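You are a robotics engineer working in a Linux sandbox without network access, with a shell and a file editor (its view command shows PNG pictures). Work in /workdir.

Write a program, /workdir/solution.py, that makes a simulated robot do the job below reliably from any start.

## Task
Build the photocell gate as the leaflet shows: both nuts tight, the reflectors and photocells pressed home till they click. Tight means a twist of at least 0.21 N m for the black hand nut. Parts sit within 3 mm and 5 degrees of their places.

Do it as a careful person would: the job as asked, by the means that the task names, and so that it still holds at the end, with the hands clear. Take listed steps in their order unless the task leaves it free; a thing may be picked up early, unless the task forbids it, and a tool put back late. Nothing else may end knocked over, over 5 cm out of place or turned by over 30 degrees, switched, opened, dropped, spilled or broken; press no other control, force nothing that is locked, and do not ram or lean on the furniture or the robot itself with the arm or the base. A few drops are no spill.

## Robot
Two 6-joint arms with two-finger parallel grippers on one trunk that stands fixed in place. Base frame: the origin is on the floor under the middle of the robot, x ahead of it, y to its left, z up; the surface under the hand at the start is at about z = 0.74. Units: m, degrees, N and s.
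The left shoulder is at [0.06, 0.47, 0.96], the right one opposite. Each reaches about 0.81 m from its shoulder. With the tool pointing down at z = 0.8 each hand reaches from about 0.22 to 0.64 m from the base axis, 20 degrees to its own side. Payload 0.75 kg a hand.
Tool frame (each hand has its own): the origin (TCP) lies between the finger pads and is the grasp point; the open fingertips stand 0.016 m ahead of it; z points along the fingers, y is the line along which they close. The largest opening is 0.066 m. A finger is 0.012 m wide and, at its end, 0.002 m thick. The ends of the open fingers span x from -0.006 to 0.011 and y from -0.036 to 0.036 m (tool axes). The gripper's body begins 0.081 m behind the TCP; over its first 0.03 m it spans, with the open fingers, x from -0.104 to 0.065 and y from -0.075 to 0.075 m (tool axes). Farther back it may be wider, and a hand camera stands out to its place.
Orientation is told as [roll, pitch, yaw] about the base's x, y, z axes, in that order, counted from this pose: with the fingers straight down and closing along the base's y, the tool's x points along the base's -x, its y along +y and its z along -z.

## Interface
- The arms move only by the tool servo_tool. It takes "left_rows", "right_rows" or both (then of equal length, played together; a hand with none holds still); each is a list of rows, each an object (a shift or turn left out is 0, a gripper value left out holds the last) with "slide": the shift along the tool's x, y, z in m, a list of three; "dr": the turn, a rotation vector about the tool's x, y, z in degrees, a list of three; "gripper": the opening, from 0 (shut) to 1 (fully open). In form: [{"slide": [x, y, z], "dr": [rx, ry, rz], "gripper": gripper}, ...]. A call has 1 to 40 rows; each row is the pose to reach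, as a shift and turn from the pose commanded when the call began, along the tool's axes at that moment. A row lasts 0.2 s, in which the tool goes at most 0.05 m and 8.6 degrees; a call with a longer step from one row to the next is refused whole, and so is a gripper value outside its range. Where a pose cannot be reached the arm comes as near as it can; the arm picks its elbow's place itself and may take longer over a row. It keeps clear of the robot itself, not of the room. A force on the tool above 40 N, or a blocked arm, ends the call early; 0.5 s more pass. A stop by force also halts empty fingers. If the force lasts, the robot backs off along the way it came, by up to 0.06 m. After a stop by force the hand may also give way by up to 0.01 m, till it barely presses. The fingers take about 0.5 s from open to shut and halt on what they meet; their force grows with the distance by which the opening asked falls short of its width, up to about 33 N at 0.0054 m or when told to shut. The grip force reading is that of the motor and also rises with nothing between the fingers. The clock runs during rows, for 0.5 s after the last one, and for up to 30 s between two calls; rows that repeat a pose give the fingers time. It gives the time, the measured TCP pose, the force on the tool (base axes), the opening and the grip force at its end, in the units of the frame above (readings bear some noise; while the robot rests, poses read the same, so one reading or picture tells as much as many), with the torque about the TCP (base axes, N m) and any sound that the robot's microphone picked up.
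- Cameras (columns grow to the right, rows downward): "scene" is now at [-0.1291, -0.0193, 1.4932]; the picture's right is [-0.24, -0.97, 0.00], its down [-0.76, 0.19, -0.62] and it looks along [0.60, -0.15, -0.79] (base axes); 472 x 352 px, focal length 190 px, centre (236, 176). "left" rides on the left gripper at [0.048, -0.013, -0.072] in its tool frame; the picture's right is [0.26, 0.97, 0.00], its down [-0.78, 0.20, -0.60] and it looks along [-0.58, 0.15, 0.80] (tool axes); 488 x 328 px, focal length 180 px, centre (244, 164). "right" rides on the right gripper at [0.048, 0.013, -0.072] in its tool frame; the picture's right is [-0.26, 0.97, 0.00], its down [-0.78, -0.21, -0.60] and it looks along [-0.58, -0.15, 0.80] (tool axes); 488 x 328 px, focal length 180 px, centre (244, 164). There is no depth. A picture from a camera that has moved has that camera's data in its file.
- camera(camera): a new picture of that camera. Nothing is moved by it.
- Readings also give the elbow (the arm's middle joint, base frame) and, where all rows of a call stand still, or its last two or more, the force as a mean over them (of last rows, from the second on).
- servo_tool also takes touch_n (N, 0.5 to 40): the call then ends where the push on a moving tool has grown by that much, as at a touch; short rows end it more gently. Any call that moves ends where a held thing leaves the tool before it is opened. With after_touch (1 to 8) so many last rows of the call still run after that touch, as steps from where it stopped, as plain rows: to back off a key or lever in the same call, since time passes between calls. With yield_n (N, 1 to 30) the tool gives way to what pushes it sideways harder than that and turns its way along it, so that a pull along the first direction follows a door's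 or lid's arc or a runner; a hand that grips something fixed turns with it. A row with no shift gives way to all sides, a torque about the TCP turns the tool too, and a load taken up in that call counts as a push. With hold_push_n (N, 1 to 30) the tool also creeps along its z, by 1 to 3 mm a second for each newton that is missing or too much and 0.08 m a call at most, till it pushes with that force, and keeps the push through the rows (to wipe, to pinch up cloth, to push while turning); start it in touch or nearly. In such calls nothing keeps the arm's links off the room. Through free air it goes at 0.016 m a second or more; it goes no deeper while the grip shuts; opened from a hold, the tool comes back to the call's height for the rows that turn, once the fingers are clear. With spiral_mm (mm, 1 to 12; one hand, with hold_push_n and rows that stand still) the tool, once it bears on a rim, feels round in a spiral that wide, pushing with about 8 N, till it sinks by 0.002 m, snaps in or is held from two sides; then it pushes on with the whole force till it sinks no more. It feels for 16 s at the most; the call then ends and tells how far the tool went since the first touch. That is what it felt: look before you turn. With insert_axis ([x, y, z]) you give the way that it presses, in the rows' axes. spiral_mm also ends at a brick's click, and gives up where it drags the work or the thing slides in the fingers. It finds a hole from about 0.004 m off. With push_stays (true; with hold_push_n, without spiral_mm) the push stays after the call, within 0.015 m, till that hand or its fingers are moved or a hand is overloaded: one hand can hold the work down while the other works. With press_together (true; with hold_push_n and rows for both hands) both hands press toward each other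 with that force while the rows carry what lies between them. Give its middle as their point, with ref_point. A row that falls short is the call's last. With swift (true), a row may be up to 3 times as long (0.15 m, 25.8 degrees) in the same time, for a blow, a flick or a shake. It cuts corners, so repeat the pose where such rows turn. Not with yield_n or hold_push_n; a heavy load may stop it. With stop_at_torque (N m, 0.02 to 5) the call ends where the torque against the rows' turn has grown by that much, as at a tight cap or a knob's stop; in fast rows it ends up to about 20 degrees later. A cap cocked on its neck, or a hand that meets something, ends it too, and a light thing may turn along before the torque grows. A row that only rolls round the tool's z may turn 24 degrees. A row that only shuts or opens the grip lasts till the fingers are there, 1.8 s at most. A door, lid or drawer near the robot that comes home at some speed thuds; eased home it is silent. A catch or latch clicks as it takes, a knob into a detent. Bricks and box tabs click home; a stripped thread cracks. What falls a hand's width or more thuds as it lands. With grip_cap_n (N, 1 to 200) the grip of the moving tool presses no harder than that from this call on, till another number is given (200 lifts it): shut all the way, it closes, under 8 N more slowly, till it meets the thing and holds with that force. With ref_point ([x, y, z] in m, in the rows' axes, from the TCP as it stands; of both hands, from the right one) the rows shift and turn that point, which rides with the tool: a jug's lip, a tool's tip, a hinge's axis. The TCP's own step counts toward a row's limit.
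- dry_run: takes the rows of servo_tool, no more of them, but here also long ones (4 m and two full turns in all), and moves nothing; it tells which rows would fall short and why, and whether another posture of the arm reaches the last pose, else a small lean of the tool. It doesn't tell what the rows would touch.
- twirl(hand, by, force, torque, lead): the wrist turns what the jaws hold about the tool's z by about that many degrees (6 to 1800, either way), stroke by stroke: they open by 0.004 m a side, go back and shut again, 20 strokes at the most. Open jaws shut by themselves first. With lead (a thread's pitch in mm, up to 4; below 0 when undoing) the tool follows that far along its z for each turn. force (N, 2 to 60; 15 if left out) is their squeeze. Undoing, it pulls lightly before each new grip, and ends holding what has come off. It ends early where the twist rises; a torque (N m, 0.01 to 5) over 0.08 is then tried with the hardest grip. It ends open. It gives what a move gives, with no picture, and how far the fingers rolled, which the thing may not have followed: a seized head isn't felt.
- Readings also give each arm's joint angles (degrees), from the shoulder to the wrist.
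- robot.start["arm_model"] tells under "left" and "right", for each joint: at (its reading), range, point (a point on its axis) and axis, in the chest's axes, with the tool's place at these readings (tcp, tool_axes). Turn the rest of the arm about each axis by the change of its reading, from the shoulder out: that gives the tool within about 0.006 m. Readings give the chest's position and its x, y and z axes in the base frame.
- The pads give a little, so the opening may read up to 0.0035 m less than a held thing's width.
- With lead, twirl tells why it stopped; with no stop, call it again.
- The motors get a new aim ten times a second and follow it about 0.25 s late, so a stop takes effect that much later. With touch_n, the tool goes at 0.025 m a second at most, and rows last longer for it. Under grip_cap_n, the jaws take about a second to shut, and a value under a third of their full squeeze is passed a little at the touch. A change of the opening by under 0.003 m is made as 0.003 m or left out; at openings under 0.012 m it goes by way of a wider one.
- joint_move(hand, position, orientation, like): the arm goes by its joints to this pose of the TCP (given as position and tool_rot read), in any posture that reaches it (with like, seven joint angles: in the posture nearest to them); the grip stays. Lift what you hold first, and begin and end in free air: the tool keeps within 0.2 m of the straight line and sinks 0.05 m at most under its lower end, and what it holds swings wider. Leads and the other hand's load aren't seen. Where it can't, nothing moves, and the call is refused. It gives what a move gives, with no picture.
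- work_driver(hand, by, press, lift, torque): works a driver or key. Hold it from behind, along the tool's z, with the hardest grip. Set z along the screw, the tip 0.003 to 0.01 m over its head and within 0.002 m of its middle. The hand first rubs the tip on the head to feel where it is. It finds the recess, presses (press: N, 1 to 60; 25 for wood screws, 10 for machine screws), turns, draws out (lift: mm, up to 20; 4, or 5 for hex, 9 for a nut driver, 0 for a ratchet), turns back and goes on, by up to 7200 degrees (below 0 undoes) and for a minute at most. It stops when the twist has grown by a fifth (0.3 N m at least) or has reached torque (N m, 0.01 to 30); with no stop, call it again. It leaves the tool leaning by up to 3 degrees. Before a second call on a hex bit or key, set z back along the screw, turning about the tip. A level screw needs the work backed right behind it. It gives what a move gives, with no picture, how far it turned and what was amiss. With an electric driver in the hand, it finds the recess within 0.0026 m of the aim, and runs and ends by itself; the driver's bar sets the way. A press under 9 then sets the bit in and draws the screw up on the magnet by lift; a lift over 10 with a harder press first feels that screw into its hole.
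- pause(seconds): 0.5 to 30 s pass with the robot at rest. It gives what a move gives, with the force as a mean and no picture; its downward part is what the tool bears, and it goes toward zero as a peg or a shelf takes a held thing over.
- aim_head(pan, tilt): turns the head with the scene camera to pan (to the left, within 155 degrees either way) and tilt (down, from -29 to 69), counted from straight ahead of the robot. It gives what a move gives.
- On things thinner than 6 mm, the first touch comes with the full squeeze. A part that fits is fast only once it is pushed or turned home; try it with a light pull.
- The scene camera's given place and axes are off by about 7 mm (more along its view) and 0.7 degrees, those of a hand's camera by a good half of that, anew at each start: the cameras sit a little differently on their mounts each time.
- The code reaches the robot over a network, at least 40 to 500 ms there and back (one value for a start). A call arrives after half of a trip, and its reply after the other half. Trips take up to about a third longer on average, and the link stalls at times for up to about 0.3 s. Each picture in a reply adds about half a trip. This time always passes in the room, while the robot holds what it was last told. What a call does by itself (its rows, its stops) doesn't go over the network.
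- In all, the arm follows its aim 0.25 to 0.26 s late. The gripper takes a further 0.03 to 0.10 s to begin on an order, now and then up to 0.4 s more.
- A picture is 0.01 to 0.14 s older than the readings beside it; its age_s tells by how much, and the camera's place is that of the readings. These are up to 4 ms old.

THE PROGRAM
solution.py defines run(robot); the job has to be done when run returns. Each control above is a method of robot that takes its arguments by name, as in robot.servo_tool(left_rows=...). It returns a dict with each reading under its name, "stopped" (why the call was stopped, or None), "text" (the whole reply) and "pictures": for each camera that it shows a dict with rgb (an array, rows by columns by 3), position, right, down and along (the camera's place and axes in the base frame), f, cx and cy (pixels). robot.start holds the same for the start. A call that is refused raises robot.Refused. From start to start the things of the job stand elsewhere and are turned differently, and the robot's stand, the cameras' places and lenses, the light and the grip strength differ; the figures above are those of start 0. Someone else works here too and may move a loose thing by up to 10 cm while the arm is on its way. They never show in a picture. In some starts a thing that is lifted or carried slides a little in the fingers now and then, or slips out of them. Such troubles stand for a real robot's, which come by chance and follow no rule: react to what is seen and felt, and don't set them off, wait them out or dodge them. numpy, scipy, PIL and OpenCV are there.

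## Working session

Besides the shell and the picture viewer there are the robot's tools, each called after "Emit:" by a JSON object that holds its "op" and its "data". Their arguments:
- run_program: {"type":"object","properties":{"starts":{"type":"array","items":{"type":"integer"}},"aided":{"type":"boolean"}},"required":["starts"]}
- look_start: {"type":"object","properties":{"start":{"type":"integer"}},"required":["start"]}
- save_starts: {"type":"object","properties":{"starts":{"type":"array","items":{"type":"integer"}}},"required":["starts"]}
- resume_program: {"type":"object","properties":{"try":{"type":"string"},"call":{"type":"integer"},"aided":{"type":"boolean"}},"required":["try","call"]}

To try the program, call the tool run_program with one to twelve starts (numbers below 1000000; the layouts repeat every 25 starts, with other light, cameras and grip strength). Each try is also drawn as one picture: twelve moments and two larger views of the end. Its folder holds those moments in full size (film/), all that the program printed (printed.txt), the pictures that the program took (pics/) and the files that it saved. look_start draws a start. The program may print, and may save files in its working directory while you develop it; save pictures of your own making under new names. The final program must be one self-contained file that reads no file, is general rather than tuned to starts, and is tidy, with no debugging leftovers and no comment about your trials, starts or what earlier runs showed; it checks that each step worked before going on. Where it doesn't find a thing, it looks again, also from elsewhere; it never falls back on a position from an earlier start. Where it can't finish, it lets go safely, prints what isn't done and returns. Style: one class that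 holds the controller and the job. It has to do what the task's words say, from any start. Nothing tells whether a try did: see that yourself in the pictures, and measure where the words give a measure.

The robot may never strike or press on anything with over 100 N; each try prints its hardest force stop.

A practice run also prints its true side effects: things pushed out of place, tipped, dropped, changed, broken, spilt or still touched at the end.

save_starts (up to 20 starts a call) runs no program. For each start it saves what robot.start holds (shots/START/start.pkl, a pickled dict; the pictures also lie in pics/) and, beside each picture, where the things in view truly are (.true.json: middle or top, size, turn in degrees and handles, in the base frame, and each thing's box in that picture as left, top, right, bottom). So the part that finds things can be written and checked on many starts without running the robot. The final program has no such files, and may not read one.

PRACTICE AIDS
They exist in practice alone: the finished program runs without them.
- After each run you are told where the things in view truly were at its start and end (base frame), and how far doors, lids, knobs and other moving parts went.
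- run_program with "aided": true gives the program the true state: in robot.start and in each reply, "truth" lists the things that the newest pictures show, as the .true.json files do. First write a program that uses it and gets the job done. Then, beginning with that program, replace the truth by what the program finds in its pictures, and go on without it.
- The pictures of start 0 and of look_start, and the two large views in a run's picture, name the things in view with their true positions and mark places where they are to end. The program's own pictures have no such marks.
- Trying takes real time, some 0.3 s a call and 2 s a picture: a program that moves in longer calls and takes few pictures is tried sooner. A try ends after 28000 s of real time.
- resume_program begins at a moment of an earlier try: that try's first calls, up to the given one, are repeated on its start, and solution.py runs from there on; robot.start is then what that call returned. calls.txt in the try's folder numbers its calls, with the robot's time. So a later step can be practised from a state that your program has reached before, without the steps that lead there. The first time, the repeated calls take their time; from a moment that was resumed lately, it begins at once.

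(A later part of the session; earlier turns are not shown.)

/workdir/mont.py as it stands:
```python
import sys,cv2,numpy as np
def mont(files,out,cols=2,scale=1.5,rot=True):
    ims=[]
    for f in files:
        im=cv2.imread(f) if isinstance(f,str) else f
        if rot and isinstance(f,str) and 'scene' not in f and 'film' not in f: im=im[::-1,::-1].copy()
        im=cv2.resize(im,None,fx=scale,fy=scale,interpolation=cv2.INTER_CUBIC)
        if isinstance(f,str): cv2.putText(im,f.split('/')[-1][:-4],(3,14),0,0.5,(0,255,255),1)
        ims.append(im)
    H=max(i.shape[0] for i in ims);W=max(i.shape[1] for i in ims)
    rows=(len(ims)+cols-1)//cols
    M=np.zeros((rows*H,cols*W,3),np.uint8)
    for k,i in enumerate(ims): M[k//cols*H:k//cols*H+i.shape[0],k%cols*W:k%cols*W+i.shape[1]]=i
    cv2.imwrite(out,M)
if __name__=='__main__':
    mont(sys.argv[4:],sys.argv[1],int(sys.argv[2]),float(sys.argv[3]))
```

```bash
cd /workdir && cat src/a_geometry.py src/b_models.py src/b_parts.py
```

```text
"""Builds the photocell gate of the leaflet with two soft arms and their cameras.

One Kalman filter holds the arms' calibration and the poses of all things; every picture updates it by fitting
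the edges of part models. The base is slid to where the left arm can work on it from straight above, parts out of
that arm's reach are passed over the table, and each part is fitted and checked in the leaflet's order.
Lengths are in metres and angles in degrees, except that part drawings are in millimetres and twists use radians.
"""
from types import SimpleNamespace as Record

import cv2
import numpy as np
from scipy.spatial import ConvexHull
from scipy.spatial.transform import Rotation

MM = 1e-3
TABLE = 0.74
X, Y, Z = np.eye(3)


# ---------------------------------------------------------------- poses

def frame(place=(0, 0, 0), axes=np.eye(3)):
    pose = np.eye(4)
    pose[:3, :3], pose[:3, 3] = axes, place
    return pose


def twist(vector):
    return frame(vector[:3], cv2.Rodrigues(np.array(vector[3:], float))[0])


def untwist(pose):
    return np.r_[pose[:3, 3], Rotation.from_matrix(pose[:3, :3]).as_rotvec()]


def turn(axis, degrees):
    return frame(axes=cv2.Rodrigues(axis * np.radians(degrees))[0])


def inverse(pose):
    return frame(-pose[:3, 3] @ pose[:3, :3], pose[:3, :3].T)


def apply(pose, points):
    return np.asarray(points) @ pose[:3, :3].T + pose[:3, 3]


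def adjoint(pose):
    axes = pose[:3, :3]
    return np.block([[axes, np.cross(pose[:3, 3], axes.T).T], [np.zeros((3, 3)), axes]])


def norm(vectors):
    return np.linalg.norm(vectors, axis=-1)


def unit(vectors):
    return vectors / (norm(vectors)[..., None] + 1e-12)


def angle(a, b):
    return np.degrees(np.arccos(np.clip(unit(a) @ unit(b), -1, 1)))


def heading(vector):
    return np.degrees(np.arctan2(vector[1], vector[0]))


def wrap(degrees, period=360):
    return (degrees + period / 2) % period - period / 2


def grid(*ranges):
    return np.stack(np.meshgrid(*ranges, indexing="ij"), -1).reshape(-1, len(ranges))


def line(start, end, step=5 * MM):
    """Poses from start (left out) to end on a straight line."""
    change = untwist(inverse(start) @ end)
    count = int(max(norm(change[:3]) / step, norm(change[3:]) / 0.08)) + 1
    return [start @ twist(change * (k + 1) / count) for k in range(count)]


def lifted(pose, height):
    return frame(Z * height) @ pose


# ---------------------------------------------------------------- the arms

HANDS = ("left", "right")
DOWN = turn(Y, 180)
SHOULDER = {"left": np.array([0.06, 0.47, 0.96]), "right": np.array([0.06, -0.47, 0.96])}
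JOINT_SIGN = {"left": np.array([-1, 1, 1, -1, 1, -1]), "right": np.ones(6)}
UPPER_ARM, FOREARM, WRIST = np.array([0.05955, 0, 0.3]), 0.3, 0.1997
JOINT_LOW, JOINT_HIGH = np.array([-100, -40, 30, -120, 12, -165]), np.array([100, 66, 160, 120, 120, 165])
CAMERA = {hand: frame([0.048, 0.013 * side, -0.072], Rotation.from_matrix(np.transpose(
    [[-0.2565 * side, 0.9665, 0], [-0.7752, -0.2057 * side, -0.5973], [-0.5773, -0.1532 * side, 0.802]])).as_matrix())
    for hand, side in zip(HANDS, (-1, 1))}


def arm_links(hand, joints):
    """Frames of the upper arm, the forearm, the wrist's housing and the tool."""
    q = joints * JOINT_SIGN[hand]
    upper = frame(SHOULDER[hand]) @ turn(Z, q[0]) @ turn(Y, q[1])
    fore = upper @ frame(UPPER_ARM) @ turn(Y, q[2])
    wrist = fore @ frame(Z * FOREARM) @ turn(Z, q[3])
    return upper, fore, wrist, wrist @ turn(Y, q[4]) @ turn(Z, q[5]) @ frame(Z * WRIST)


def forward(hand, joints):
    return arm_links(hand, joints)[-1]


def backward(hand, pose):
    """Joint angles for a tool pose, with the elbow up; the arm is fully stretched if the pose is too far."""
    wrist = pose[:3, 3] - pose[:3, 2] * WRIST - SHOULDER[hand]
    upper, span, bend = norm(UPPER_ARM), norm(wrist), np.degrees(np.arctan2(UPPER_ARM[0], UPPER_ARM[2]))
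    at_shoulder, at_elbow = np.degrees(np.arccos(np.clip(
        [(upper ** 2 + span ** 2 - FOREARM ** 2) / (2 * upper * span),
         (upper ** 2 + FOREARM ** 2 - span ** 2) / (2 * upper * FOREARM)], -1, 1)))
    q = [heading(wrist), angle(wrist, Z) - at_shoulder - bend, 180 - at_elbow + bend]
    rest = (turn(Z, q[0]) @ turn(Y, q[1] + q[2]))[:3, :3].T @ pose[:3, :3]
    q += [heading(rest[:, 2]), angle(rest[:, 2], Z), heading([-rest[2, 0], rest[2, 1]])]
    return np.array(q) * JOINT_SIGN[hand]


def calibrated(hand, joints, errors):
    """True tool pose, given the errors of the joints (6), the arm's mount (6) and the tool (6 lasting, 6 local)."""
    mount = frame(SHOULDER[hand]) @ twist(errors[6:12]) @ frame(-SHOULDER[hand])
    return mount @ forward(hand, joints + np.degrees(errors[:6])) @ twist(errors[12:18] + errors[18:])


# ---------------------------------------------------------------- part models

RED, ORANGE, GREEN, BLUE, GREY, BLACK, CHROME = range(7)
MOST_FACES = 26


def box(length, width, x=0, y=0):
    return np.array([[1, 1], [-1, 1], [-1, -1], [1, -1]]) * [length / 2, width / 2] + [x, y]


def disc(diameter, x=0, y=0, corners=24):
    around = np.arange(corners) * 2 * np.pi / corners
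    return np.c_[np.cos(around), np.sin(around)] * diameter / 2 + [x, y]


def prism(outline, bottom, top):
    return np.vstack([np.c_[outline, np.full(len(outline), height)] for height in (bottom, top)])


def model(solids, rims=(), step=2 * MM):
    """Edge samples and bounding planes of convex solids [(corners, colour)] with round or square marks on top."""
    samples, planes, corners = [], [], []

    def edge(start, end, face, other_face, crease, colour):
        length = norm(end - start)
        count = max(1, round(length / step + 0.013))
        samples.extend(np.r_[start + (end - start) * (k + 0.5) / count, unit(end - start), face, other_face,
                             length / count, crease, colour] for k in range(count))

    for points, colour in solids:
        hull = ConvexHull(np.array(points) * MM)
        faces = np.unique(hull.equations.round(7), axis=0)
        planes.append(np.resize(faces, (MOST_FACES, 4)))
        corners.append(hull.points)
        for facet, neighbours in enumerate(hull.neighbors):
            for k, other in enumerate(neighbours):
                a, b = hull.equations[[facet, other], :3]
                if other > facet and a @ b < 0.9999:
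                    edge(*hull.points[np.delete(hull.simplices[facet], k)], a, b, a @ b < 0.1, colour)
    for outline, height in rims:
        points = np.c_[outline, np.full(len(outline), height)] * MM
        for start, end in zip(points, np.roll(points, -1, 0)):
            edge(start, end, Z, np.cross(Z, unit(end - start)), 2, CHROME)
    samples = np.array(samples)
    points = np.vstack(corners)
    middles = np.array([c.mean(0) for c in corners])
    probes = np.vstack([points, samples[:, :3]])
    return Record(points=samples[:, :3], along=samples[:, 3:6], face=samples[:, 6:9], other_face=samples[:, 9:12],
                  length=samples[:, 12], crease=samples[:, 13], colour=samples[:, 14].astype(int),
                  planes=np.array(planes), corners=corners, middles=middles,
                  radii=np.array([norm(c - m).max() for c, m in zip(corners, middles)]),
                  middle=(points.min(0) + points.max(0)) / 2, radius=norm(np.ptp(points, axis=0)) / 2,
                  probes=probes[np.unique(np.round(probes / (6 * MM)), axis=0, return_index=True)[1]])


POST_PLACES, PEG_PLACES = (-108, 108), (-52, 0, 52)
BLOCK_OUTLINE = np.array([[14, 14.2], [6, 40], [-6, 40], [-14, 14.2]])
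MODELS = {
    "base": model([(prism(box(270, 80), 0, 12), BLUE)]
                  + [(prism(box(30, 30, x), 12, 37.5), GREY) for x in POST_PLACES]
                  + [(prism(disc(7, x, corners=12), 12, 20), CHROME) for x in PEG_PLACES],
                  [(box(18.5, 18.5, x), 37.5) for x in POST_PLACES]
                  + [(disc(8, x, y, 12), 12.5) for x in POST_PLACES for y in (-28, 28)]),
    "reflector": model([(prism(disc(30), 0, 14), RED)]),
    "post": model([(prism(box(15, 15), 0, 113), GREY), (prism(disc(8, corners=12), 113, 143), CHROME)]),
    "block": model([(prism(np.vstack([BLOCK_OUTLINE, -BLOCK_OUTLINE]), 0, 30), GREEN)], [(box(17.2, 17.2), 30)]),
    "bar": model([(prism(box(252, 32), 0, 15), GREY)],
                 [(disc(8.7, x, corners=12), 15) for x in POST_PLACES] + [(disc(18.6, x), 15) for x in PEG_PLACES]),
    "nut": model([(prism(disc(29.5), 0, 17), BLACK)], [(disc(14), 17)]),
    "photocell": model([(prism(disc(16.5), 0, 14), ORANGE), (prism(disc(18), 14, 64), CHROME),
                        (prism(disc(23.5), 36, 40), CHROME), (prism(disc(10), 64, 71), CHROME),
                        (prism(disc(15), 71, 85), CHROME)]),
    "rack": model([(prism(box(150, 34), 0, 36), BLACK), (prism(box(178, 18), 0, 3), BLACK)],
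                  [(disc(19, x), 36) for x in (-50, 0, 50)]),
    "stand": model([(prism(box(108, 26), 0, 3), BLACK)] + [(prism(box(24, 24, x), 3, 20), BLACK) for x in (-26, 26)]),
    "leaflet": model([([[x, y, z] for x in (-210, 210) for y, z in ((0, 0), (96, 265), (190, 0))], GREY)], step=8 * MM),
}
FINGER = model([([[8.8, 0, 16.3], [-1.2, 0, 16.1], [8.8, 1, 16.3], [-1.2, 1, 16.1], [20.3, 5, -40], [20.8, 24, -39],
                  [-21, 0, -52], [-19, 25, -58], [20.3, 6, -60], [20.3, 25, -60]], BLACK),
                ([[x, y, z] for y in (5, 26) for x, z in
                  ((21, -38), (26, -43.5), (28, -49.5), (26, -56.5), (21, -85), (-26, -85), (-22, -52))], BLACK)])
FINGER_CORNERS = np.array([[8.4, 0.63, 17.7], [-1.24, 0.02, 16.09], [20.72, 28.04, -43.75], [-24.53, 6.52, -48.38]]) * MM
```

```bash
cd /workdir && cat src/b_vision.py
```

```text
# ---------------------------------------------------------------- pictures

def ramp(values, low, high):
    return np.clip((values - low) / (high - low), 0, 1)


def project(view, points):
    return view.focal * points[..., :2] / np.maximum(points[..., 2:], 3 * MM) + view.centre


def inside(view, pixels, margin=3):
    return np.all((pixels > margin) & (pixels < view.size - 1 - margin), -1)


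def pixel_values(layers, layer, pixels):
    columns, rows = np.moveaxis((pixels + 0.5).astype(int), -1, 0)
    return layers[layer, rows.clip(0, layers.shape[1] - 1), columns.clip(0, layers.shape[2] - 1)]


def silhouette(view, shape, pose):
    mask = np.zeros(view.size[::-1], np.uint8)
    for corners in shape.corners:
        points = apply(pose, corners)
        if points[:, 2].max() > 0.01:
            cv2.fillConvexPoly(mask, cv2.convexHull(project(view, points).round().astype(np.int32)), 1)
    return mask


def grown(mask, pixels):
    return cv2.dilate(mask.astype(np.uint8), np.ones((2 * pixels + 1, 2 * pixels + 1))) > 0


def describe(view, rgb, on_table):
    """Adds colour and edge layers to a view. Colours are told relative to the table, whatever the light."""
    tone = np.log(cv2.GaussianBlur(rgb, (0, 0), 0.8) + 8)
    chosen = tone[on_table] if on_table.sum() > 500 else tone.reshape(-1, 3)
    chosen = chosen[chosen.sum(1) >= np.percentile(chosen.sum(1), 30)]
    yellowness = chosen[:, 1] - chosen[:, 2]
    table = np.median(chosen[yellowness >= np.median(yellowness)], 0)
    tone -= table
    redness, blueness, light = tone[..., 0] - tone[..., 1], tone[..., 2] - tone[..., 1], tone.mean(2)
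    around = cv2.morphologyEx(np.minimum(light, 0), cv2.MORPH_CLOSE, np.ones((41, 41)))
    warm, green = ramp(redness, 0.12, 0.28), ramp(-redness, 0.2, 0.3) * ramp(-blueness, -0.1, 0)
    yellow = ramp(-blueness / np.maximum(redness, 0.1), 0.08, 0.22)
    blue = ramp(blueness, 0.22, 0.3) * ramp(-light, 0.05, 0.25)
    plain = (1 - warm) * (1 - green) * (1 - blue)
    view.colours = np.array([warm * (1 - yellow), warm * yellow, green, blue,
                             plain * ramp(blueness, 0.04, 0.1) * ramp(light, -0.95, -0.65),
                             plain * ramp(-light + 0.5 * np.maximum(around, -0.8), 0.4, 0.7), 0 * light])
    view.table = (np.abs(redness) < 0.06) & (np.abs(blueness) < 0.06) & (light > -0.9)
    view.contrasts = cv2.transform(rgb / np.exp(table), np.array([[0.33, 0.33, 0.33], [1.2, -1.2, 0], [0, -1.5, 1.5]]))
    smooth = cv2.GaussianBlur(view.contrasts, (0, 0), 1.3)
    across, down = (cv2.Sobel(smooth, cv2.CV_32F, dx, 1 - dx) / (smooth[..., :1] + 0.3) / 8 for dx in (1, 0))
    view.edges = np.array([np.tanh(norm(across * float(np.cos(a)) + down * float(np.sin(a))) / 0.06)
                           for a in np.arange(8) * np.pi / 8])


def hidden(points, blockers):
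    """Tells which points (camera frame) lie behind one of the blockers: (model, pose, margin)."""
    found = np.zeros(len(points), bool)
    rays, reach = unit(points), norm(points)
    for shape, pose, margin in blockers:
        middles = apply(pose, shape.middles)
        ahead = rays @ middles.T
        near = (np.sum(middles ** 2, 1) - ahead ** 2 < (shape.radii + 2 * MM) ** 2) & (ahead - shape.radii < reach[:, None])
        which, solid = np.nonzero(near)
        if len(which):
            planes = shape.planes[solid]
            slope = np.einsum("ijk,ik->ij", planes[..., :3], points[which] @ pose[:3, :3])
            crossing = -(planes @ inverse(pose)[:, 3] - margin) / np.where(np.abs(slope) < 1e-12, 1e-12, slope)
            entry, leaving = np.where(slope < 0, crossing, 0).max(1), np.where(slope < 0, 1, crossing).min(1)
            found[which[entry < np.minimum(leaving, 1)]] = True
    return found


def outline(view, shape, pose, blockers):
    """The edges of a model that a camera sees: points, pixels, outward normals and weights."""
    to_eye = unit(inverse(pose)[:3, 3] - shape.points)
    a, b = np.sum(shape.face * to_eye, 1), np.sum(shape.other_face * to_eye, 1)
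    rim = shape.crease == 2
    index = np.flatnonzero(np.where(rim, a > 0.2, (a * b < 0) | ((shape.crease == 1) & (a > 0.2) & (b > 0.2))))
    outward = shape.face[index] + shape.other_face[index]
    points = apply(pose, shape.points[index])
    pixels = project(view, points)
    tangent = (project(view, points + 1e-4 * shape.along[index] @ pose[:3, :3].T) - pixels) / 1e-4
    normals = unit(tangent[:, ::-1] * [1, -1])
    normals *= np.sign(np.sum(normals * (project(view, points + 1e-4 * outward @ pose[:3, :3].T) - pixels), 1))[:, None]
    contour = (a * b < 0)[index] & ~rim[index]
    weights = np.minimum(norm(tangent) * shape.length[index] / 3, 1) * np.where(contour | rim[index], 1, 0.4)
    own = ~hidden(points + 0.3 * MM * outward @ pose[:3, :3].T, [(shape, pose, 0)])
    seen = own & (points[:, 2] > 0.02) & inside(view, pixels)
    seen[seen] = ~hidden(points[seen], blockers)
    return Record(index=index[seen], points=points[seen], pixels=pixels[seen], normals=normals[seen], weights=weights[seen],
                  colours=np.where(contour, shape.colour[index], CHROME)[seen],
                  share=weights[seen].sum() / (weights[own].sum() + 1e-9))


def edge_motion(view, edges):
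    """Pixels by which each edge sample moves along its normal for a twist in the camera's frame."""
    points, normals = edges.points, edges.normals
    slide = view.focal * np.c_[normals, -np.sum(normals * points[:, :2], 1) / points[:, 2]] / points[:, 2:]
    return np.c_[slide, np.cross(points, slide)]


def doubt(view, edges, covariance):
    """Pixels by which the edges may be off."""
    motion = edge_motion(view, edges)
    return np.sqrt(np.average(np.sum(motion @ covariance * motion, 1), weights=edges.weights))


def search(view, edges, covariance, random):
    """The twist, drawn from a covariance, that lays the edges best on the picture, and its score."""
    take = random.choice(len(edges.weights), 110, p=edges.weights / edges.weights.sum())
    points, normals, colours = edges.points[take], edges.normals[take], edges.colours[take]
    direction = np.round(np.arctan2(normals[:, 1], normals[:, 0]) * 8 / np.pi).astype(int) % 8
    values, vectors = np.linalg.eigh(covariance)
    root, spread = vectors * np.sqrt(np.maximum(values, 0)), doubt(view, edges, covariance)
    best, scale, count = np.zeros(6), 1.2, int(np.clip(15 * spread ** 2, 200, 2500))
    while True:
        draws = best + np.vstack([np.zeros(6), scale * random.normal(size=(count, 6)) @ root.T])
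        turned = np.cross(draws[:, None, 3:], points) + draws[:, None, :3]
        pixels = project(view, points + turned)
        gap = normals * np.clip(0.25 * scale * spread, 1.8, 4)
        scores = (pixel_values(view.edges, direction, pixels) + pixel_values(view.colours, colours, pixels - gap)
                  - pixel_values(view.colours, colours, pixels + gap))
        scores = np.where(pixel_values(view.clear[None], 0, pixels) & inside(view, pixels, 0), scores, 0.3).mean(1)
        best, scale, count = draws[scores.argmax()], scale * 0.35, 200
        if scale * spread < 0.7:
            return best, scores.max()


def edge_offsets(view, pixels, normals, reach):
    """Distance along each normal to the likeliest edge, and that edge's strength."""
    steps = np.arange(-reach - 2, reach + 2.01, 0.5)
    places = (pixels[:, None] + normals[:, None] * steps[:, None]).astype(np.float32)
    profile = cv2.remap(view.contrasts, places, None, cv2.INTER_LINEAR, borderMode=cv2.BORDER_REPLICATE)
    change, steps = norm(profile[:, 4:] - profile[:, :-4]), steps[3:-3]
    middle = change[:, 1:-1]
    peaks = (middle >= change[:, :-2]) & (middle > change[:, 2:])
    scores = peaks * middle / (middle + 0.15) * np.exp(-0.5 * (steps / reach) ** 2)
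    best = scores.argmax(1)
    before, at, after = (change[np.arange(len(best)), best + k] for k in range(3))
    offsets = steps[best] + 0.25 * (before - after) / np.minimum(before - 2 * at + after, -1e-6)
    return np.clip(offsets, -reach, reach), at * (scores.max(1) > 0)


def measure(view, edges, reach):
    """What the picture says about a model's twist (information matrix and vector), and how well the model fits."""
    offsets, strength = edge_offsets(view, edges.pixels, edges.normals, reach)
    weights = edges.weights * strength ** 2 / (strength ** 2 + 0.1 ** 2) / (1 + (3 * offsets / reach) ** 2)
    weights *= 5 / (1 + weights.sum() / 80)
    motion = np.c_[edge_motion(view, edges), np.ones(len(offsets))]
    matrix, vector = motion.T @ (motion * weights[:, None]), motion.T @ (weights * offsets)
    blur = matrix[:6, 6] / (matrix[6, 6] + 1 / 0.25 ** 2)
    coloured = edges.weights * (edges.colours != CHROME)
    fill = pixel_values(view.colours, edges.colours, edges.pixels - 2 * edges.normals)
    return Record(matrix=matrix[:6, :6] - np.outer(blur, matrix[6, :6]), vector=vector[:6] - blur * vector[6],
                  match=np.average(ramp(strength, 0.03, 0.09) * ramp(-np.abs(offsets), -1.4, -0.7), weights=edges.weights),
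                  fill=(coloured @ fill + 0.25) / (coloured.sum() + 0.5), size=edges.weights.sum(), share=edges.share)


def find_eye(hand, picture, opening):
    """The hand camera's pose on the gripper, from the outline of the open fingers."""
    view = Record(focal=picture["f"], centre=np.array([picture["cx"], picture["cy"]]) - 0.5)
    view.contrasts = picture["rgb"].astype(np.float32) / 250
    tip, far_tip, knee, heel = FINGER_CORNERS + Y * opening / 2
    lines = [(tip, far_tip, knee, np.linspace(0.2, 0.8, 6)), (tip, knee, heel, np.linspace(0.04, 0.85, 24)),
             (far_tip, heel, knee, np.linspace(0.04, 0.85, 24))]
    marks = np.array([np.array([a + (b - a) * t, b - a, a - c]) * [1, side, 1]
                      for side in (1, -1) for a, b, c, parts in lines for t in parts])

    def edges_from(eye):
        points, along, outward = apply(inverse(eye), marks[:, 0]), marks[:, 1] @ eye[:3, :3], marks[:, 2] @ eye[:3, :3]
        pixels = project(view, points)
        normals = unit((project(view, points + MM * along) - pixels)[:, ::-1] * [1, -1])
        normals *= np.sign(np.sum(normals * (project(view, points + MM * outward) - pixels), 1))[:, None]
        return Record(points=points, pixels=pixels, normals=normals)

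    edges, shifts = edges_from(CAMERA[hand]), grid(*[np.arange(-12, 12.1, 1.2) * MM] * 3)
    tone = cv2.GaussianBlur(np.log(view.contrasts.mean(2) + 0.04), (0, 0), 2.5)
    places = project(view, edges.points - shifts[:, None]).astype(np.float32)
    rise = sum(cv2.remap(cv2.Sobel(tone, cv2.CV_32F, 1 - k, k) / 8, places, None, cv2.INTER_LINEAR) * edges.normals[:, k]
               for k in (0, 1))
    error = np.r_[shifts[np.tanh(rise / 0.1).mean(1).argmax()], 0, 0, 0]
    prior = np.diag(np.repeat([4 * MM, 0.005], 3) ** -2.0)
    for reach in (5, 4, 3, 2, 2, 2):
        edges = edges_from(CAMERA[hand] @ twist(error))
        offsets, strength = edge_offsets(view, edges.pixels, edges.normals, reach)
        motion, weights = -edge_motion(view, edges), 4 * ramp(strength, 0.03, 0.28) / (1 + (3 * offsets / reach) ** 2)
        error += np.linalg.solve(prior + motion.T @ (motion * weights[:, None]), motion.T @ (weights * offsets) - prior @ error)
    return CAMERA[hand] @ twist(error)
```

```bash
cd /workdir && cat src/c_filter.py; cat off.py; cat exp2.py
```

```text
# ---------------------------------------------------------------- the job

DEG = np.pi / 180
ARM_DOUBT = np.r_[[2 * DEG] * 6, [5 * MM] * 3, 0.5 * DEG, 0.5 * DEG, 0, [0.7 * MM] * 3, [0.3 * DEG] * 3]
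LOCAL_DOUBT = np.repeat([0.5 * MM, 0.15 * DEG], 3)
SCENE_DOUBT = np.repeat([7 * MM, 0.7 * DEG], 3)
ON_SIDE, ON_END = turn(X, 90), turn(Y, 90)
# For each kind: how many there are, the colour that shows it, where that colour lies on it, the least and the most
# of it (square millimetres), and its resting poses with the turn after which they repeat.
KINDS = {
    "leaflet": Record(count=1, colour=GREY, spot=(0, 25, 70), area=(8000, 2e5), rests=[(np.eye(4), 360)]),
    "base": Record(count=1, colour=BLUE, spot=(0, 0, 12), area=(3000, 35000), rests=[(np.eye(4), 180)]),
    "rack": Record(count=1, colour=BLACK, spot=(0, 0, 20), area=(2500, 14000), rests=[(np.eye(4), 180)]),
    "bar": Record(count=1, colour=GREY, spot=(0, 0, 8), area=(1500, 16000), rests=[(np.eye(4), 180), (ON_SIDE, 180)]),
    "block": Record(count=2, colour=GREEN, spot=(0, 0, 15), area=(500, 5500), rests=[(np.eye(4), 180), (ON_END, 180)]),
    "reflector": Record(count=3, colour=RED, spot=(0, 0, 7), area=(200, 1600), rests=[(np.eye(4), 0), (ON_SIDE, 180)]),
    "stand": Record(count=1, colour=BLACK, spot=(0, 0, 5), area=(800, 5000), rests=[(np.eye(4), 180)]),
    "nut": Record(count=2, colour=BLACK, spot=(0, 0, 8), area=(250, 1800), rests=[(np.eye(4), 0), (ON_SIDE, 180)]),
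    "photocell": Record(count=3, colour=ORANGE, spot=(0, 0, 6), area=(30, 700), rests=[(np.eye(4), 0), (ON_SIDE, 360)]),
    "post": Record(count=2, colour=GREY, spot=(0, 0, 56), area=(500, 3500), rests=[(ON_SIDE, 360)]),
}
FIXED = ("leaflet", "rack", "stand")


def doubts(slide, rise, tilt, spin):
    """Standard deviations of a pose, from millimetres and degrees."""
    return np.r_[np.array([slide, slide, rise]) * MM, np.array([tilt, tilt, spin]) * DEG]


def on_table(kind, pose):
    return lifted(pose, TABLE - min(apply(pose, corners)[:, 2].min() for corners in MODELS[kind].corners))


class GateBuilder:
    def __init__(self, robot):
        self.robot, self.reading = robot, robot.start
        self.random = np.random.default_rng(0)
        self.eye = {hand: find_eye(hand, robot.start["pictures"][hand], self.opening(hand)) for hand in HANDS}
        self.errors = {"left": np.zeros(24), "right": np.zeros(24), "scene": np.zeros(6)}
        self.rows = {"left": slice(0, 24), "right": slice(24, 48), "scene": slice(48, 54)}
        self.covariance = np.diag(np.r_[ARM_DOUBT, LOCAL_DOUBT, ARM_DOUBT, LOCAL_DOUBT, SCENE_DOUBT] ** 2)
        self.last_look = {hand: self.tool(hand) for hand in HANDS}
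        self.things, self.table_edge = [], None
        self.aim = {}

    # ------------------------------------------------------------ what is known

    def opening(self, hand):
        return self.reading[hand + "_gripper_width"]

    def joints(self, hand):
        axes = Rotation.from_euler("xyz", self.reading[hand + "_tool_rot"], degrees=True).as_matrix()
        return backward(hand, frame(self.reading[hand + "_position"], axes) @ DOWN)

    def tool(self, hand):
        return calibrated(hand, self.joints(hand), self.errors[hand])

    def pose(self, thing):
        if thing.parent is None:
            return thing.local
        return (self.tool(thing.parent) if thing.parent in HANDS else self.pose(thing.parent)) @ thing.local

    def middle(self, thing):
        return apply(self.pose(thing), thing.shape.middle)

    def all_of(self, kind):
        return [thing for thing in self.things if thing.kind == kind]

    def add(self, kind, pose, spread):
        first = len(self.covariance)
        self.covariance = np.pad(self.covariance, (0, 6))
        thing = Record(rows=slice(first, first + 6), kind=kind, shape=MODELS[kind], misses=0, fit=None)
        self.things.append(thing)
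        self.attach(thing, None, pose, spread)
        return thing

    def attach(self, thing, parent, local, spread):
        """Lets a thing go with a hand, with the base or with the table (None) from now on."""
        thing.parent, thing.local = parent, local
        self.covariance[thing.rows] = self.covariance[:, thing.rows] = 0
        self.loosen(thing, spread)

    def loosen(self, thing, spread):
        """Adds doubt about a thing's pose: in its parent's axes, about the grasp point or else its own origin."""
        lever = adjoint(inverse(thing.local) @ frame((0, 0, 0) if thing.parent in HANDS else thing.local[:3, 3]))
        self.covariance[thing.rows, thing.rows] += lever * spread ** 2 @ lever.T

    def correct(self, change):
        self.errors = {name: errors + change[self.rows[name]] for name, errors in self.errors.items()}
        for thing in self.things:
            thing.local = thing.local @ twist(change[thing.rows])

    def off_table(self, points):
        """How far points lie outside the table's edge (below zero: inside)."""
        return (points[..., :2] @ self.table_edge[:, :2].T + self.table_edge[:, 2]).max(-1)

    # ------------------------------------------------------------ seeing

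    def camera_pose(self, view, errors=None):
        errors = self.errors[view.camera] if errors is None else errors
        if view.camera == "scene":
            return view.given @ twist(errors)
        return calibrated(view.camera, view.joints, errors) @ self.eye[view.camera]

    def fingers(self, opening):
        return [turn(X, 0) @ np.diag([1, side, 1, 1]) @ frame(Y * opening / 2) for side in (1, -1)]

    def take_view(self, camera):
        picture = self.robot.camera(camera=camera)["pictures"][camera]
        axes = Rotation.from_matrix(np.c_[picture["right"], picture["down"], picture["along"]]).as_matrix()
        view = Record(camera=camera, focal=picture["f"], centre=np.array([picture["cx"], picture["cy"]]) - 0.5,
                      size=np.array(picture["rgb"].shape[1::-1]), given=frame(picture["position"], axes), fingers=[])
        if camera in HANDS:
            view.joints = backward(camera, view.given @ inverse(CAMERA[camera]))
            view.fingers = [(FINGER, inverse(self.eye[camera]) @ pose, MM) for pose in self.fingers(self.opening(camera))]
            self.forget_local_error(camera)
        view.clear = ~grown(sum((silhouette(view, FINGER, pose) for _, pose, _ in view.fingers), np.zeros(view.size[::-1])), 2)
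        ground = self.ground(view)
        near = np.all(np.abs(ground[..., :2] - [0.5, 0]) < [0.25, 0.45], -1)
        describe(view, picture["rgb"].astype(np.float32), near & view.clear)
        if self.table_edge is None:
            solid = cv2.morphologyEx(view.table.astype(np.uint8), cv2.MORPH_OPEN, np.ones((5, 5)))
            labels = cv2.connectedComponents(solid)[1]
            top = labels == np.bincount(labels[near & (solid > 0)]).argmax()
            self.table_edge = ConvexHull(cv2.approxPolyDP(cv2.convexHull(np.float32(ground[top, :2])), 0.02, True)[:, 0]).equations
        return view

    def forget_local_error(self, hand):
        """What the calibration leaves unexplained holds only near the pose where it was seen."""
        moved = untwist(inverse(self.last_look[hand]) @ self.tool(hand))
        kept = 0.9 * np.exp(-norm(moved[:3]) / 0.12 - norm(moved[3:]) / 0.7)
        rows = slice(self.rows[hand].stop - 6, self.rows[hand].stop)
        self.errors[hand][18:] *= kept
        self.covariance[rows] *= kept
        self.covariance[:, rows] *= kept
        self.covariance[rows, rows] += np.diag(LOCAL_DOUBT ** 2) * (1 - kept ** 2)
        self.last_look[hand] = self.tool(hand)

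    def ground(self, view, pixels=None, height=TABLE):
        """Where the rays through pixels (all, if left out) meet a level plane."""
        if pixels is None:
            pixels = np.dstack(np.meshgrid(*map(np.arange, view.size)))
        camera = self.camera_pose(view)
        rays = (pixels - view.centre) / view.focal @ camera[:3, :2].T + camera[:3, 2]
        return camera[:3, 3] + rays * (height - camera[2, 3]) / np.minimum(rays[..., 2:], -1e-3)

    def placed(self, view):
        """Every thing's pose in the camera's frame."""
        to_camera = inverse(self.camera_pose(view))
        return [inverse(self.eye[view.camera]) @ thing.local if thing.parent == view.camera else to_camera @ self.pose(thing)
                for thing in self.things]

    def outlines(self, view, things):
        """For those of the things that show: the thing, its pose in the camera's frame and its edges."""
        poses, found = self.placed(view), []
        for thing, pose in zip(self.things, poses):
            if any(thing is other for other in things):
                others = [(other.shape, at, 0.5 * MM) for other, at in zip(self.things, poses) if other is not thing]
                edges = outline(view, thing.shape, pose, view.fingers + others)
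                if edges.weights.sum() > 3:
                    found.append((thing, pose, edges))
        return found

    def lever(self, view, thing, pose):
        """How a thing's twist in the camera's frame depends on the filter's state."""
        lever = np.zeros((6, len(self.covariance)))
        lever[:, thing.rows] = adjoint(pose)
        if thing.parent != view.camera:
            lever[:, self.rows[view.camera]] = -view.lever
            if thing.parent is not None:
                lever[:, thing.parent.rows] = adjoint(pose @ inverse(thing.local))
        return lever

    def refine(self, view, shape, pose, covariance, blockers):
        """Fits one model alone, with its doubt given as a twist in the camera's frame. Gives the twist and the fit."""
        edges = outline(view, shape, pose, blockers)
        if edges.weights.sum() < 3:
            return np.zeros(6), None
        change = search(view, edges, covariance, self.random)[0]
        for reach in (3, 2, 2):
            edges = outline(view, shape, twist(change) @ pose, blockers)
            if edges.weights.sum() < 3:
                return np.zeros(6), None
            fit = measure(view, edges, reach)
            change = np.linalg.solve(np.eye(6) + covariance @ fit.matrix, covariance @ (fit.vector + fit.matrix @ change))
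        return change, fit

    def fit_things(self, view, things):
        """Moves the filter's state so that the things fit the picture. Gives the new covariance."""
        total = np.zeros(len(self.covariance))
        shown = self.outlines(view, things)
        standing = sorted((item for item in shown if item[0].parent != view.camera), key=lambda item: -item[2].weights.sum())
        if standing:
            lever = self.lever(view, *standing[0][:2])
            spread = lever @ self.covariance @ lever.T
            edges = Record(**{name: np.concatenate([getattr(item[2], name) for item in standing])
                              for name in ("points", "normals", "weights", "colours")})
            if doubt(view, edges, spread) > 1.5:
                total = self.covariance @ lever.T @ np.linalg.solve(spread, search(view, edges, spread, self.random)[0])
                self.correct(total)
                shown = self.outlines(view, things)
        for thing, pose, edges in shown:
            spread = adjoint(pose) @ self.covariance[thing.rows, thing.rows] @ adjoint(pose).T
            if doubt(view, edges, spread) > 1.5 and edges.weights.sum() > 8 and thing.kind not in FIXED:
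                change = np.zeros(len(total))
                change[thing.rows] = adjoint(inverse(pose)) @ search(view, edges, spread, self.random)[0]
                self.correct(change)
                total = total + change
        covariance = self.covariance
        for reach in (5, 3, 2, 2):
            levers, matrix, vector = [], [], []
            for thing, pose, edges in self.outlines(view, things):
                thing.fit, lever = measure(view, edges, reach), self.lever(view, thing, pose)
                levers.append(lever)
                matrix.append(thing.fit.matrix @ lever)
                vector.append(thing.fit.vector + matrix[-1] @ total)
            if levers:
                spread, matrix = self.covariance @ np.vstack(levers).T, np.vstack(matrix)
                gain = spread @ np.linalg.inv(np.eye(len(matrix)) + matrix @ spread)
                change = gain @ np.concatenate(vector) - total
                self.correct(change)
                total, covariance = total + change, self.covariance - gain @ (matrix @ self.covariance)
        return (covariance + covariance.T) / 2

    def track(self, view):
        """Updates the filter from a picture, leaving out things that are not where they were."""
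        camera = self.camera_pose(view)
        view.lever = np.transpose([untwist(inverse(camera) @ self.camera_pose(view, self.errors[view.camera] + 1e-6 * step)) / 1e-6
                                   for step in np.eye(len(self.errors[view.camera]))])
        for thing in self.things:
            thing.fit = None
            if thing.parent is None and thing.kind not in FIXED + ("base",):
                self.loosen(thing, doubts(0.15, 0, 0, 0.1))
        things = [thing for thing in self.things if thing.kind != "leaflet"
                  and (thing.parent not in HANDS or thing.parent == view.camera)]
        errors, poses = self.errors, [thing.local for thing in self.things]
        while True:
            covariance = self.fit_things(view, things)
            good = [thing for thing in things if thing.fit and self.fits(thing.fit)]
            if not any(thing.fit and not self.fits(thing.fit) for thing in things):
                break
            self.errors, things = errors, good
            for thing, pose in zip(self.things, poses):
                thing.local = pose
        self.covariance = covariance
        for thing in self.things:
            if thing.fit and thing.fit.share > 0.5 and thing.fit.size > 10:
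                thing.misses = 0 if self.fits(thing.fit) else thing.misses + 1

    @staticmethod
    def fits(fit):
        return fit.match > 0.45 and fit.fill > 0.25

    def detect(self, view, kinds):
        """Looks for things in those parts of the picture that nothing known explains."""
        camera = self.camera_pose(view)
        free = view.clear & (self.off_table(self.ground(view)) < -5 * MM)
        blockers = list(view.fingers)
        for thing, pose in zip(self.things, self.placed(view)):
            if thing.parent is not None or thing.kind in FIXED or not thing.fit or self.fits(thing.fit):
                free &= ~grown(silhouette(view, thing.shape, pose), 6 if thing.kind == "leaflet" else 2)
                blockers.append((thing.shape, pose, 0.5 * MM))
        for kind in kinds:
            wanted = KINDS[kind]
            count, labels, stats, centres = cv2.connectedComponentsWithStats(np.uint8(free & (view.colours[wanted.colour] > 0.5)))
            for label in 1 + np.argsort(-stats[1:, 4])[:8]:
                blob = (labels == label) & free
                if wanted.count == 1 and any(not thing.misses for thing in self.all_of(kind)):
                    break
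                depth = apply(inverse(camera), self.ground(view, centres[label]))[2]
                area = blob.sum() * (depth / view.focal / MM) ** 2
                if blob.sum() < 8 or not wanted.area[0] < area < wanted.area[1]:
                    continue
                pose, fit = self.explain(view, kind, blob, blockers)
                if pose is not None:
                    self.admit(kind, pose, fit, depth / view.focal / MM)
                    free &= ~grown(silhouette(view, MODELS[kind], inverse(camera) @ pose), 2)
                    blockers.append((MODELS[kind], inverse(camera) @ pose, 0.5 * MM))

    def explain(self, view, kind, blob, blockers):
        """The resting pose of a kind of thing that explains a patch of its colour, if there is one."""
        wanted, shape, to_camera = KINDS[kind], MODELS[kind], inverse(self.camera_pose(view))
        pixels, guesses = np.argwhere(blob)[:, ::-1], []
        for rest, period in wanted.rests:
            spot = apply(on_table(kind, rest), np.array(wanted.spot) * MM)
            points = self.ground(view, pixels, spot[2])
            middle = points.mean(0)
            long = shape.radius > 0.05
            if long:
                axis = np.linalg.eigh(np.cov(points[:, :2].T))[1][:, 1]
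                yaws = heading(axis) - (90 if kind == "post" else 0) + np.arange(0, period, 180)
            else:
                yaws = np.arange(0, max(period, 1), 20)
            slide = 0.22 * shape.radius if long else 4 * MM
            for yaw in yaws:
                pose = frame(middle) @ turn(Z, yaw) @ frame(-spot) @ on_table(kind, rest)
                lever = adjoint(to_camera @ frame(middle) @ turn(Z, yaw))
                spread = lever * doubts(slide / MM, 0.5, 0.3, 8 * (period > 0)) ** 2 @ lever.T
                edges = outline(view, shape, to_camera @ pose, blockers)
                if edges.weights.sum() > 5:
                    change, score = search(view, edges, spread, self.random)
                    guesses.append((score + 0.1 * (rest is wanted.rests[0][0]), twist(change) @ to_camera @ pose, spread / 9, rest))
        best = (0, None, None)
        for _, pose, spread, rest in sorted(guesses, key=lambda guess: -guess[0])[:3]:
            change, fit = self.refine(view, shape, pose, spread, blockers)
            pose = twist(change) @ pose
            if fit and fit.match > 0.55 and fit.fill > 0.4 and fit.share > 0.4:
                covered = grown(silhouette(view, shape, pose), 1)[blob].mean()
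                score = fit.match + 0.5 * fit.fill + covered + 0.08 * (rest is wanted.rests[0][0])
                if covered > 0.6 and score > best[0]:
                    best = (score, inverse(to_camera) @ pose, fit)
        return (None, None) if best[1] is None else (self.rested(kind, best[1]), best[2])

    @staticmethod
    def rested(kind, pose):
        """A pose laid exactly on the table, with the axis that is nearest to upright made so."""
        axes = np.vstack([pose[:3, :3].T, -pose[:3, :3].T])
        up = axes[axes[:, 2].argmax()]
        middle = apply(pose, MODELS[kind].middle)
        return on_table(kind, frame(middle) @ turn(unit(np.cross(up, Z)), angle(up, Z)) @ frame(-middle) @ pose)

    def admit(self, kind, pose, fit, blur):
        """Enters a thing that was found, in place of the one that it most likely is."""
        spread = doubts(2 + 2 * blur, 0.1, 0.05, 3)
        known = [thing for thing in self.all_of(kind) if thing.parent is None]
        same = [thing for thing in known if norm(self.middle(thing) - apply(pose, thing.shape.middle)) < 0.02]
        if not same and len(self.all_of(kind)) >= KINDS[kind].count:
            same = sorted((thing for thing in known if thing.misses), key=lambda thing: -thing.misses)
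        thing = same[0] if same else self.add(kind, pose, spread)
        self.attach(thing, None, pose, spread)
        thing.misses, thing.fit = 0, fit

    def look(self, camera):
        view = self.take_view(camera)
        self.track(view)
        kinds = list(KINDS)[:6] if camera == "scene" else list(KINDS)[1:]
        before = [thing.local for thing in self.things]
        self.detect(view, kinds)
        if len(before) < len(self.things) or any(pose is not thing.local for pose, thing in zip(before, self.things)):
            self.track(view)
        return view

# offline replay of logged pictures through the filter
import pickle,sys,time,numpy as np,cv2
cv2.setNumThreads(1)
src=''.join(open(f'/workdir/src/{f}.py').read() for f in('a_geometry','b_models','b_parts','b_vision','c_filter'))
open('/tmp/gate_src.py','w').write(src);sys.path.insert(0,'/tmp')
from gate_src import *
import gate_src as G
from mont import mont
np.set_printoptions(linewidth=200,suppress=True,precision=2)
NAME={'gate base':'base','gate post':'post','guide block':'block','cross bar':'bar','black hand nut':'nut','barrel photocell':'photocell','reflector':'reflector','leaflet':'leaflet'}
class Fake:
    def __init__(s,pics,last): s.start=dict(last,pictures=pics)
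    def camera(s,camera): return {'pictures':{camera:s.pic}}
def draw(g,view,rgb,scale=2):
    m=cv2.resize(rgb[...,::-1],None,fx=scale,fy=scale,interpolation=cv2.INTER_CUBIC);L=[]
    for t,pose,e in g.outlines(view,g.things):
        col=(255,255,0) if t.fit and g.fits(t.fit) else (255,0,255)
        for u in e.pixels: cv2.circle(m,tuple(int(round(((a+.5)*scale-.5)*16)) for a in u),8,col,-1,cv2.LINE_AA,4)
        L.append((e.pixels.mean(0)*scale,t))
    flip=view.camera!='scene'
    if flip: m=m[::-1,::-1].copy()
    for u,t in L:
        if flip: u=np.array(m.shape[1::-1])-u
        if t.fit: cv2.putText(m,f'{t.kind[:3]} {t.fit.match*100:.0f} {t.fit.fill*100:.0f}',(int(u[0])+8,int(u[1])+25),0,.4,(0,255,255),1,cv2.LINE_AA)
    return m
def load(s):
    pics,L=pickle.load(open(f'/workdir/runs/009_start{s}/log.pkl','rb'));L=[e for e in L if e['k']=='pic']
    truth={(t['name'],tuple(t['centre'])):t for e in L for t in e['truth']}
    r=Fake(pics,L[0]['last']);return r,GateBuilder(r),L,list(truth.values())
def report(g,truth):
    out=[];used=set()
    for t in truth:
        c=[x for x in g.all_of(NAME[t['name']]) if norm(g.middle(x)-t['centre'])<.04]
        if not c: out.append(f"MISSING {t['name']} {t['centre']}");continue
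        x=min(c,key=lambda x:norm(g.middle(x)-t['centre']));used.add(id(x));out.append(f"{x.kind[:3]}{np.round((g.middle(x)-t['centre'])*1e3).astype(int)}")
    for x in g.things:
        if id(x) not in used: out.append(f"EXTRA {x.kind} {np.round(g.middle(x)*1e3).astype(int)} m{x.misses}")
    return ' '.join(out)
if __name__=='__main__':
    for s in map(int,sys.argv[1:]):
        r,g,L,truth=load(s);ims=[];t0=time.time()
        for e in L:
            r.pic=e['pic'];g.reading=e['last'];v=g.look(e['h']);ims.append(draw(g,v,e['pic']['rgb']))
        print(s,'%.1fs'%(time.time()-t0),report(g,truth))
        pickle.dump(ims,open(f'/tmp/ims{s}.pkl','wb'))
import pickle,time
def run(robot):
    log=[];last=robot.start;aim={}
    def rpy(T): return Rotation.from_matrix((T@DOWN)[:3,:3]).as_euler('xyz',degrees=True).tolist()
    def meas(h): return backward(h,frame(last[h+'_position'],Rotation.from_euler('xyz',last[h+'_tool_rot'],degrees=True).as_matrix())@DOWN)
    def go(h,T,g=1):
        nonlocal last
        q0=aim[h];q1=backward(h,T)
        if (q1<JOINT_LOW).any() or (q1>JOINT_HIGH).any(): return False
        d=untwist(inverse(forward(h,q0))@T);n=int(max(norm(d[:3])/.03,np.abs(q1-q0).sum()/12,norm(d[3:])/.1))+1
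        qs=[q0+(q1-q0)*(k+1)/n for k in range(n)]+[q1]
        while qs:
            rows=[untwist(inverse(forward(h,aim[h]))@forward(h,q)) for q in qs[:40]]
            last=robot.servo_tool(**{h+'_rows':[dict(slide=r[:3].tolist(),dr=np.degrees(r[3:]).tolist(),gripper=g) for r in rows]});aim[h]=qs[:40][-1];qs=qs[40:]
            if last['stopped']: print(last['stopped'])
        log.append(dict(k='move',h=h,q0=q0,q1=q1,q=meas(h)));return True
    def pic(c,tag):
        r=robot.camera(camera=c);log.append(dict(k='pic',h=c,tag=tag,pic=r['pictures'][c],truth=r['truth'],last={k:v for k,v in last.items() if k not in('truth','pictures')}))
    park={h:frame([.3,.45*s,1.03])@DOWN for h,s in zip(HANDS,(1,-1))}
    for h in HANDS:
        last=robot.joint_move(hand=h,position=park[h][:3,3].tolist(),orientation=[0,0,0]);aim[h]=backward(h,park[h])
    last=robot.aim_head(pan=0,tilt=50);pic('scene','park')
    truth=log[-1]['truth']
    def view(h,p,dist,az,tag,t0=0):
        for tilt in range(t0,60,5):
            T=turn(Z,heading(p-SHOULDER[h])+az)@turn(Y,-tilt)@DOWN
            T=frame(p-apply(T,CAMERA[h][:3,3]+dist*unit(np.array([-.33,0,1.]))))@T
            if T[2,3]>0.915 or tag!='survey':
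                if go(h,T): pic(h,tag);return
    base=[t for t in truth if t['name']=='gate base'][0];rng=np.random.default_rng(int(last['time']*10))
    for h,s in zip(HANDS,(1,-1)):
        view(h,np.r_[base['centre'][:2],TABLE],.3,0,'survey')
        for p,az in(([.32,.05],0),([.58,.05],0),([.66,.3],0),([.36,.3],20)):
            view(h,np.array([p[0],p[1]*s,TABLE]),.3,az*s,'survey')
        c=[t for t in truth if t['name'] in('barrel photocell','black hand nut','reflector','gate post','guide block') and norm(np.array(t['centre'])-SHOULDER[h])<.66]
        seen=set()
        for t in c:
            if t['name'] in seen: continue
            seen.add(t['name']);top=t['foot_top_z'][1]
            if t['name']!='gate post' and any(o['name']=='gate post' and norm(np.array(o['centre'][:2])-t['centre'][:2])<.2 for o in truth): top=.85
            p=np.r_[t['centre'][:2],max(top,.80)+.06]
            for tilt in range(0,50,10):
                T=frame(p)@turn(Z,heading(p-SHOULDER[h]))@turn(Y,-tilt)@DOWN@turn(Z,rng.uniform(-40,40))
                if np.all(backward(h,lifted(T,.08))[2]>JOINT_LOW[2]):
                    go(h,lifted(T,.08));go(h,T);pic(h,'hover');go(h,lifted(T,.08));break
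        go(h,park[h])
    pickle.dump((robot.start['pictures'],log),open('log.pkl','wb'))
```

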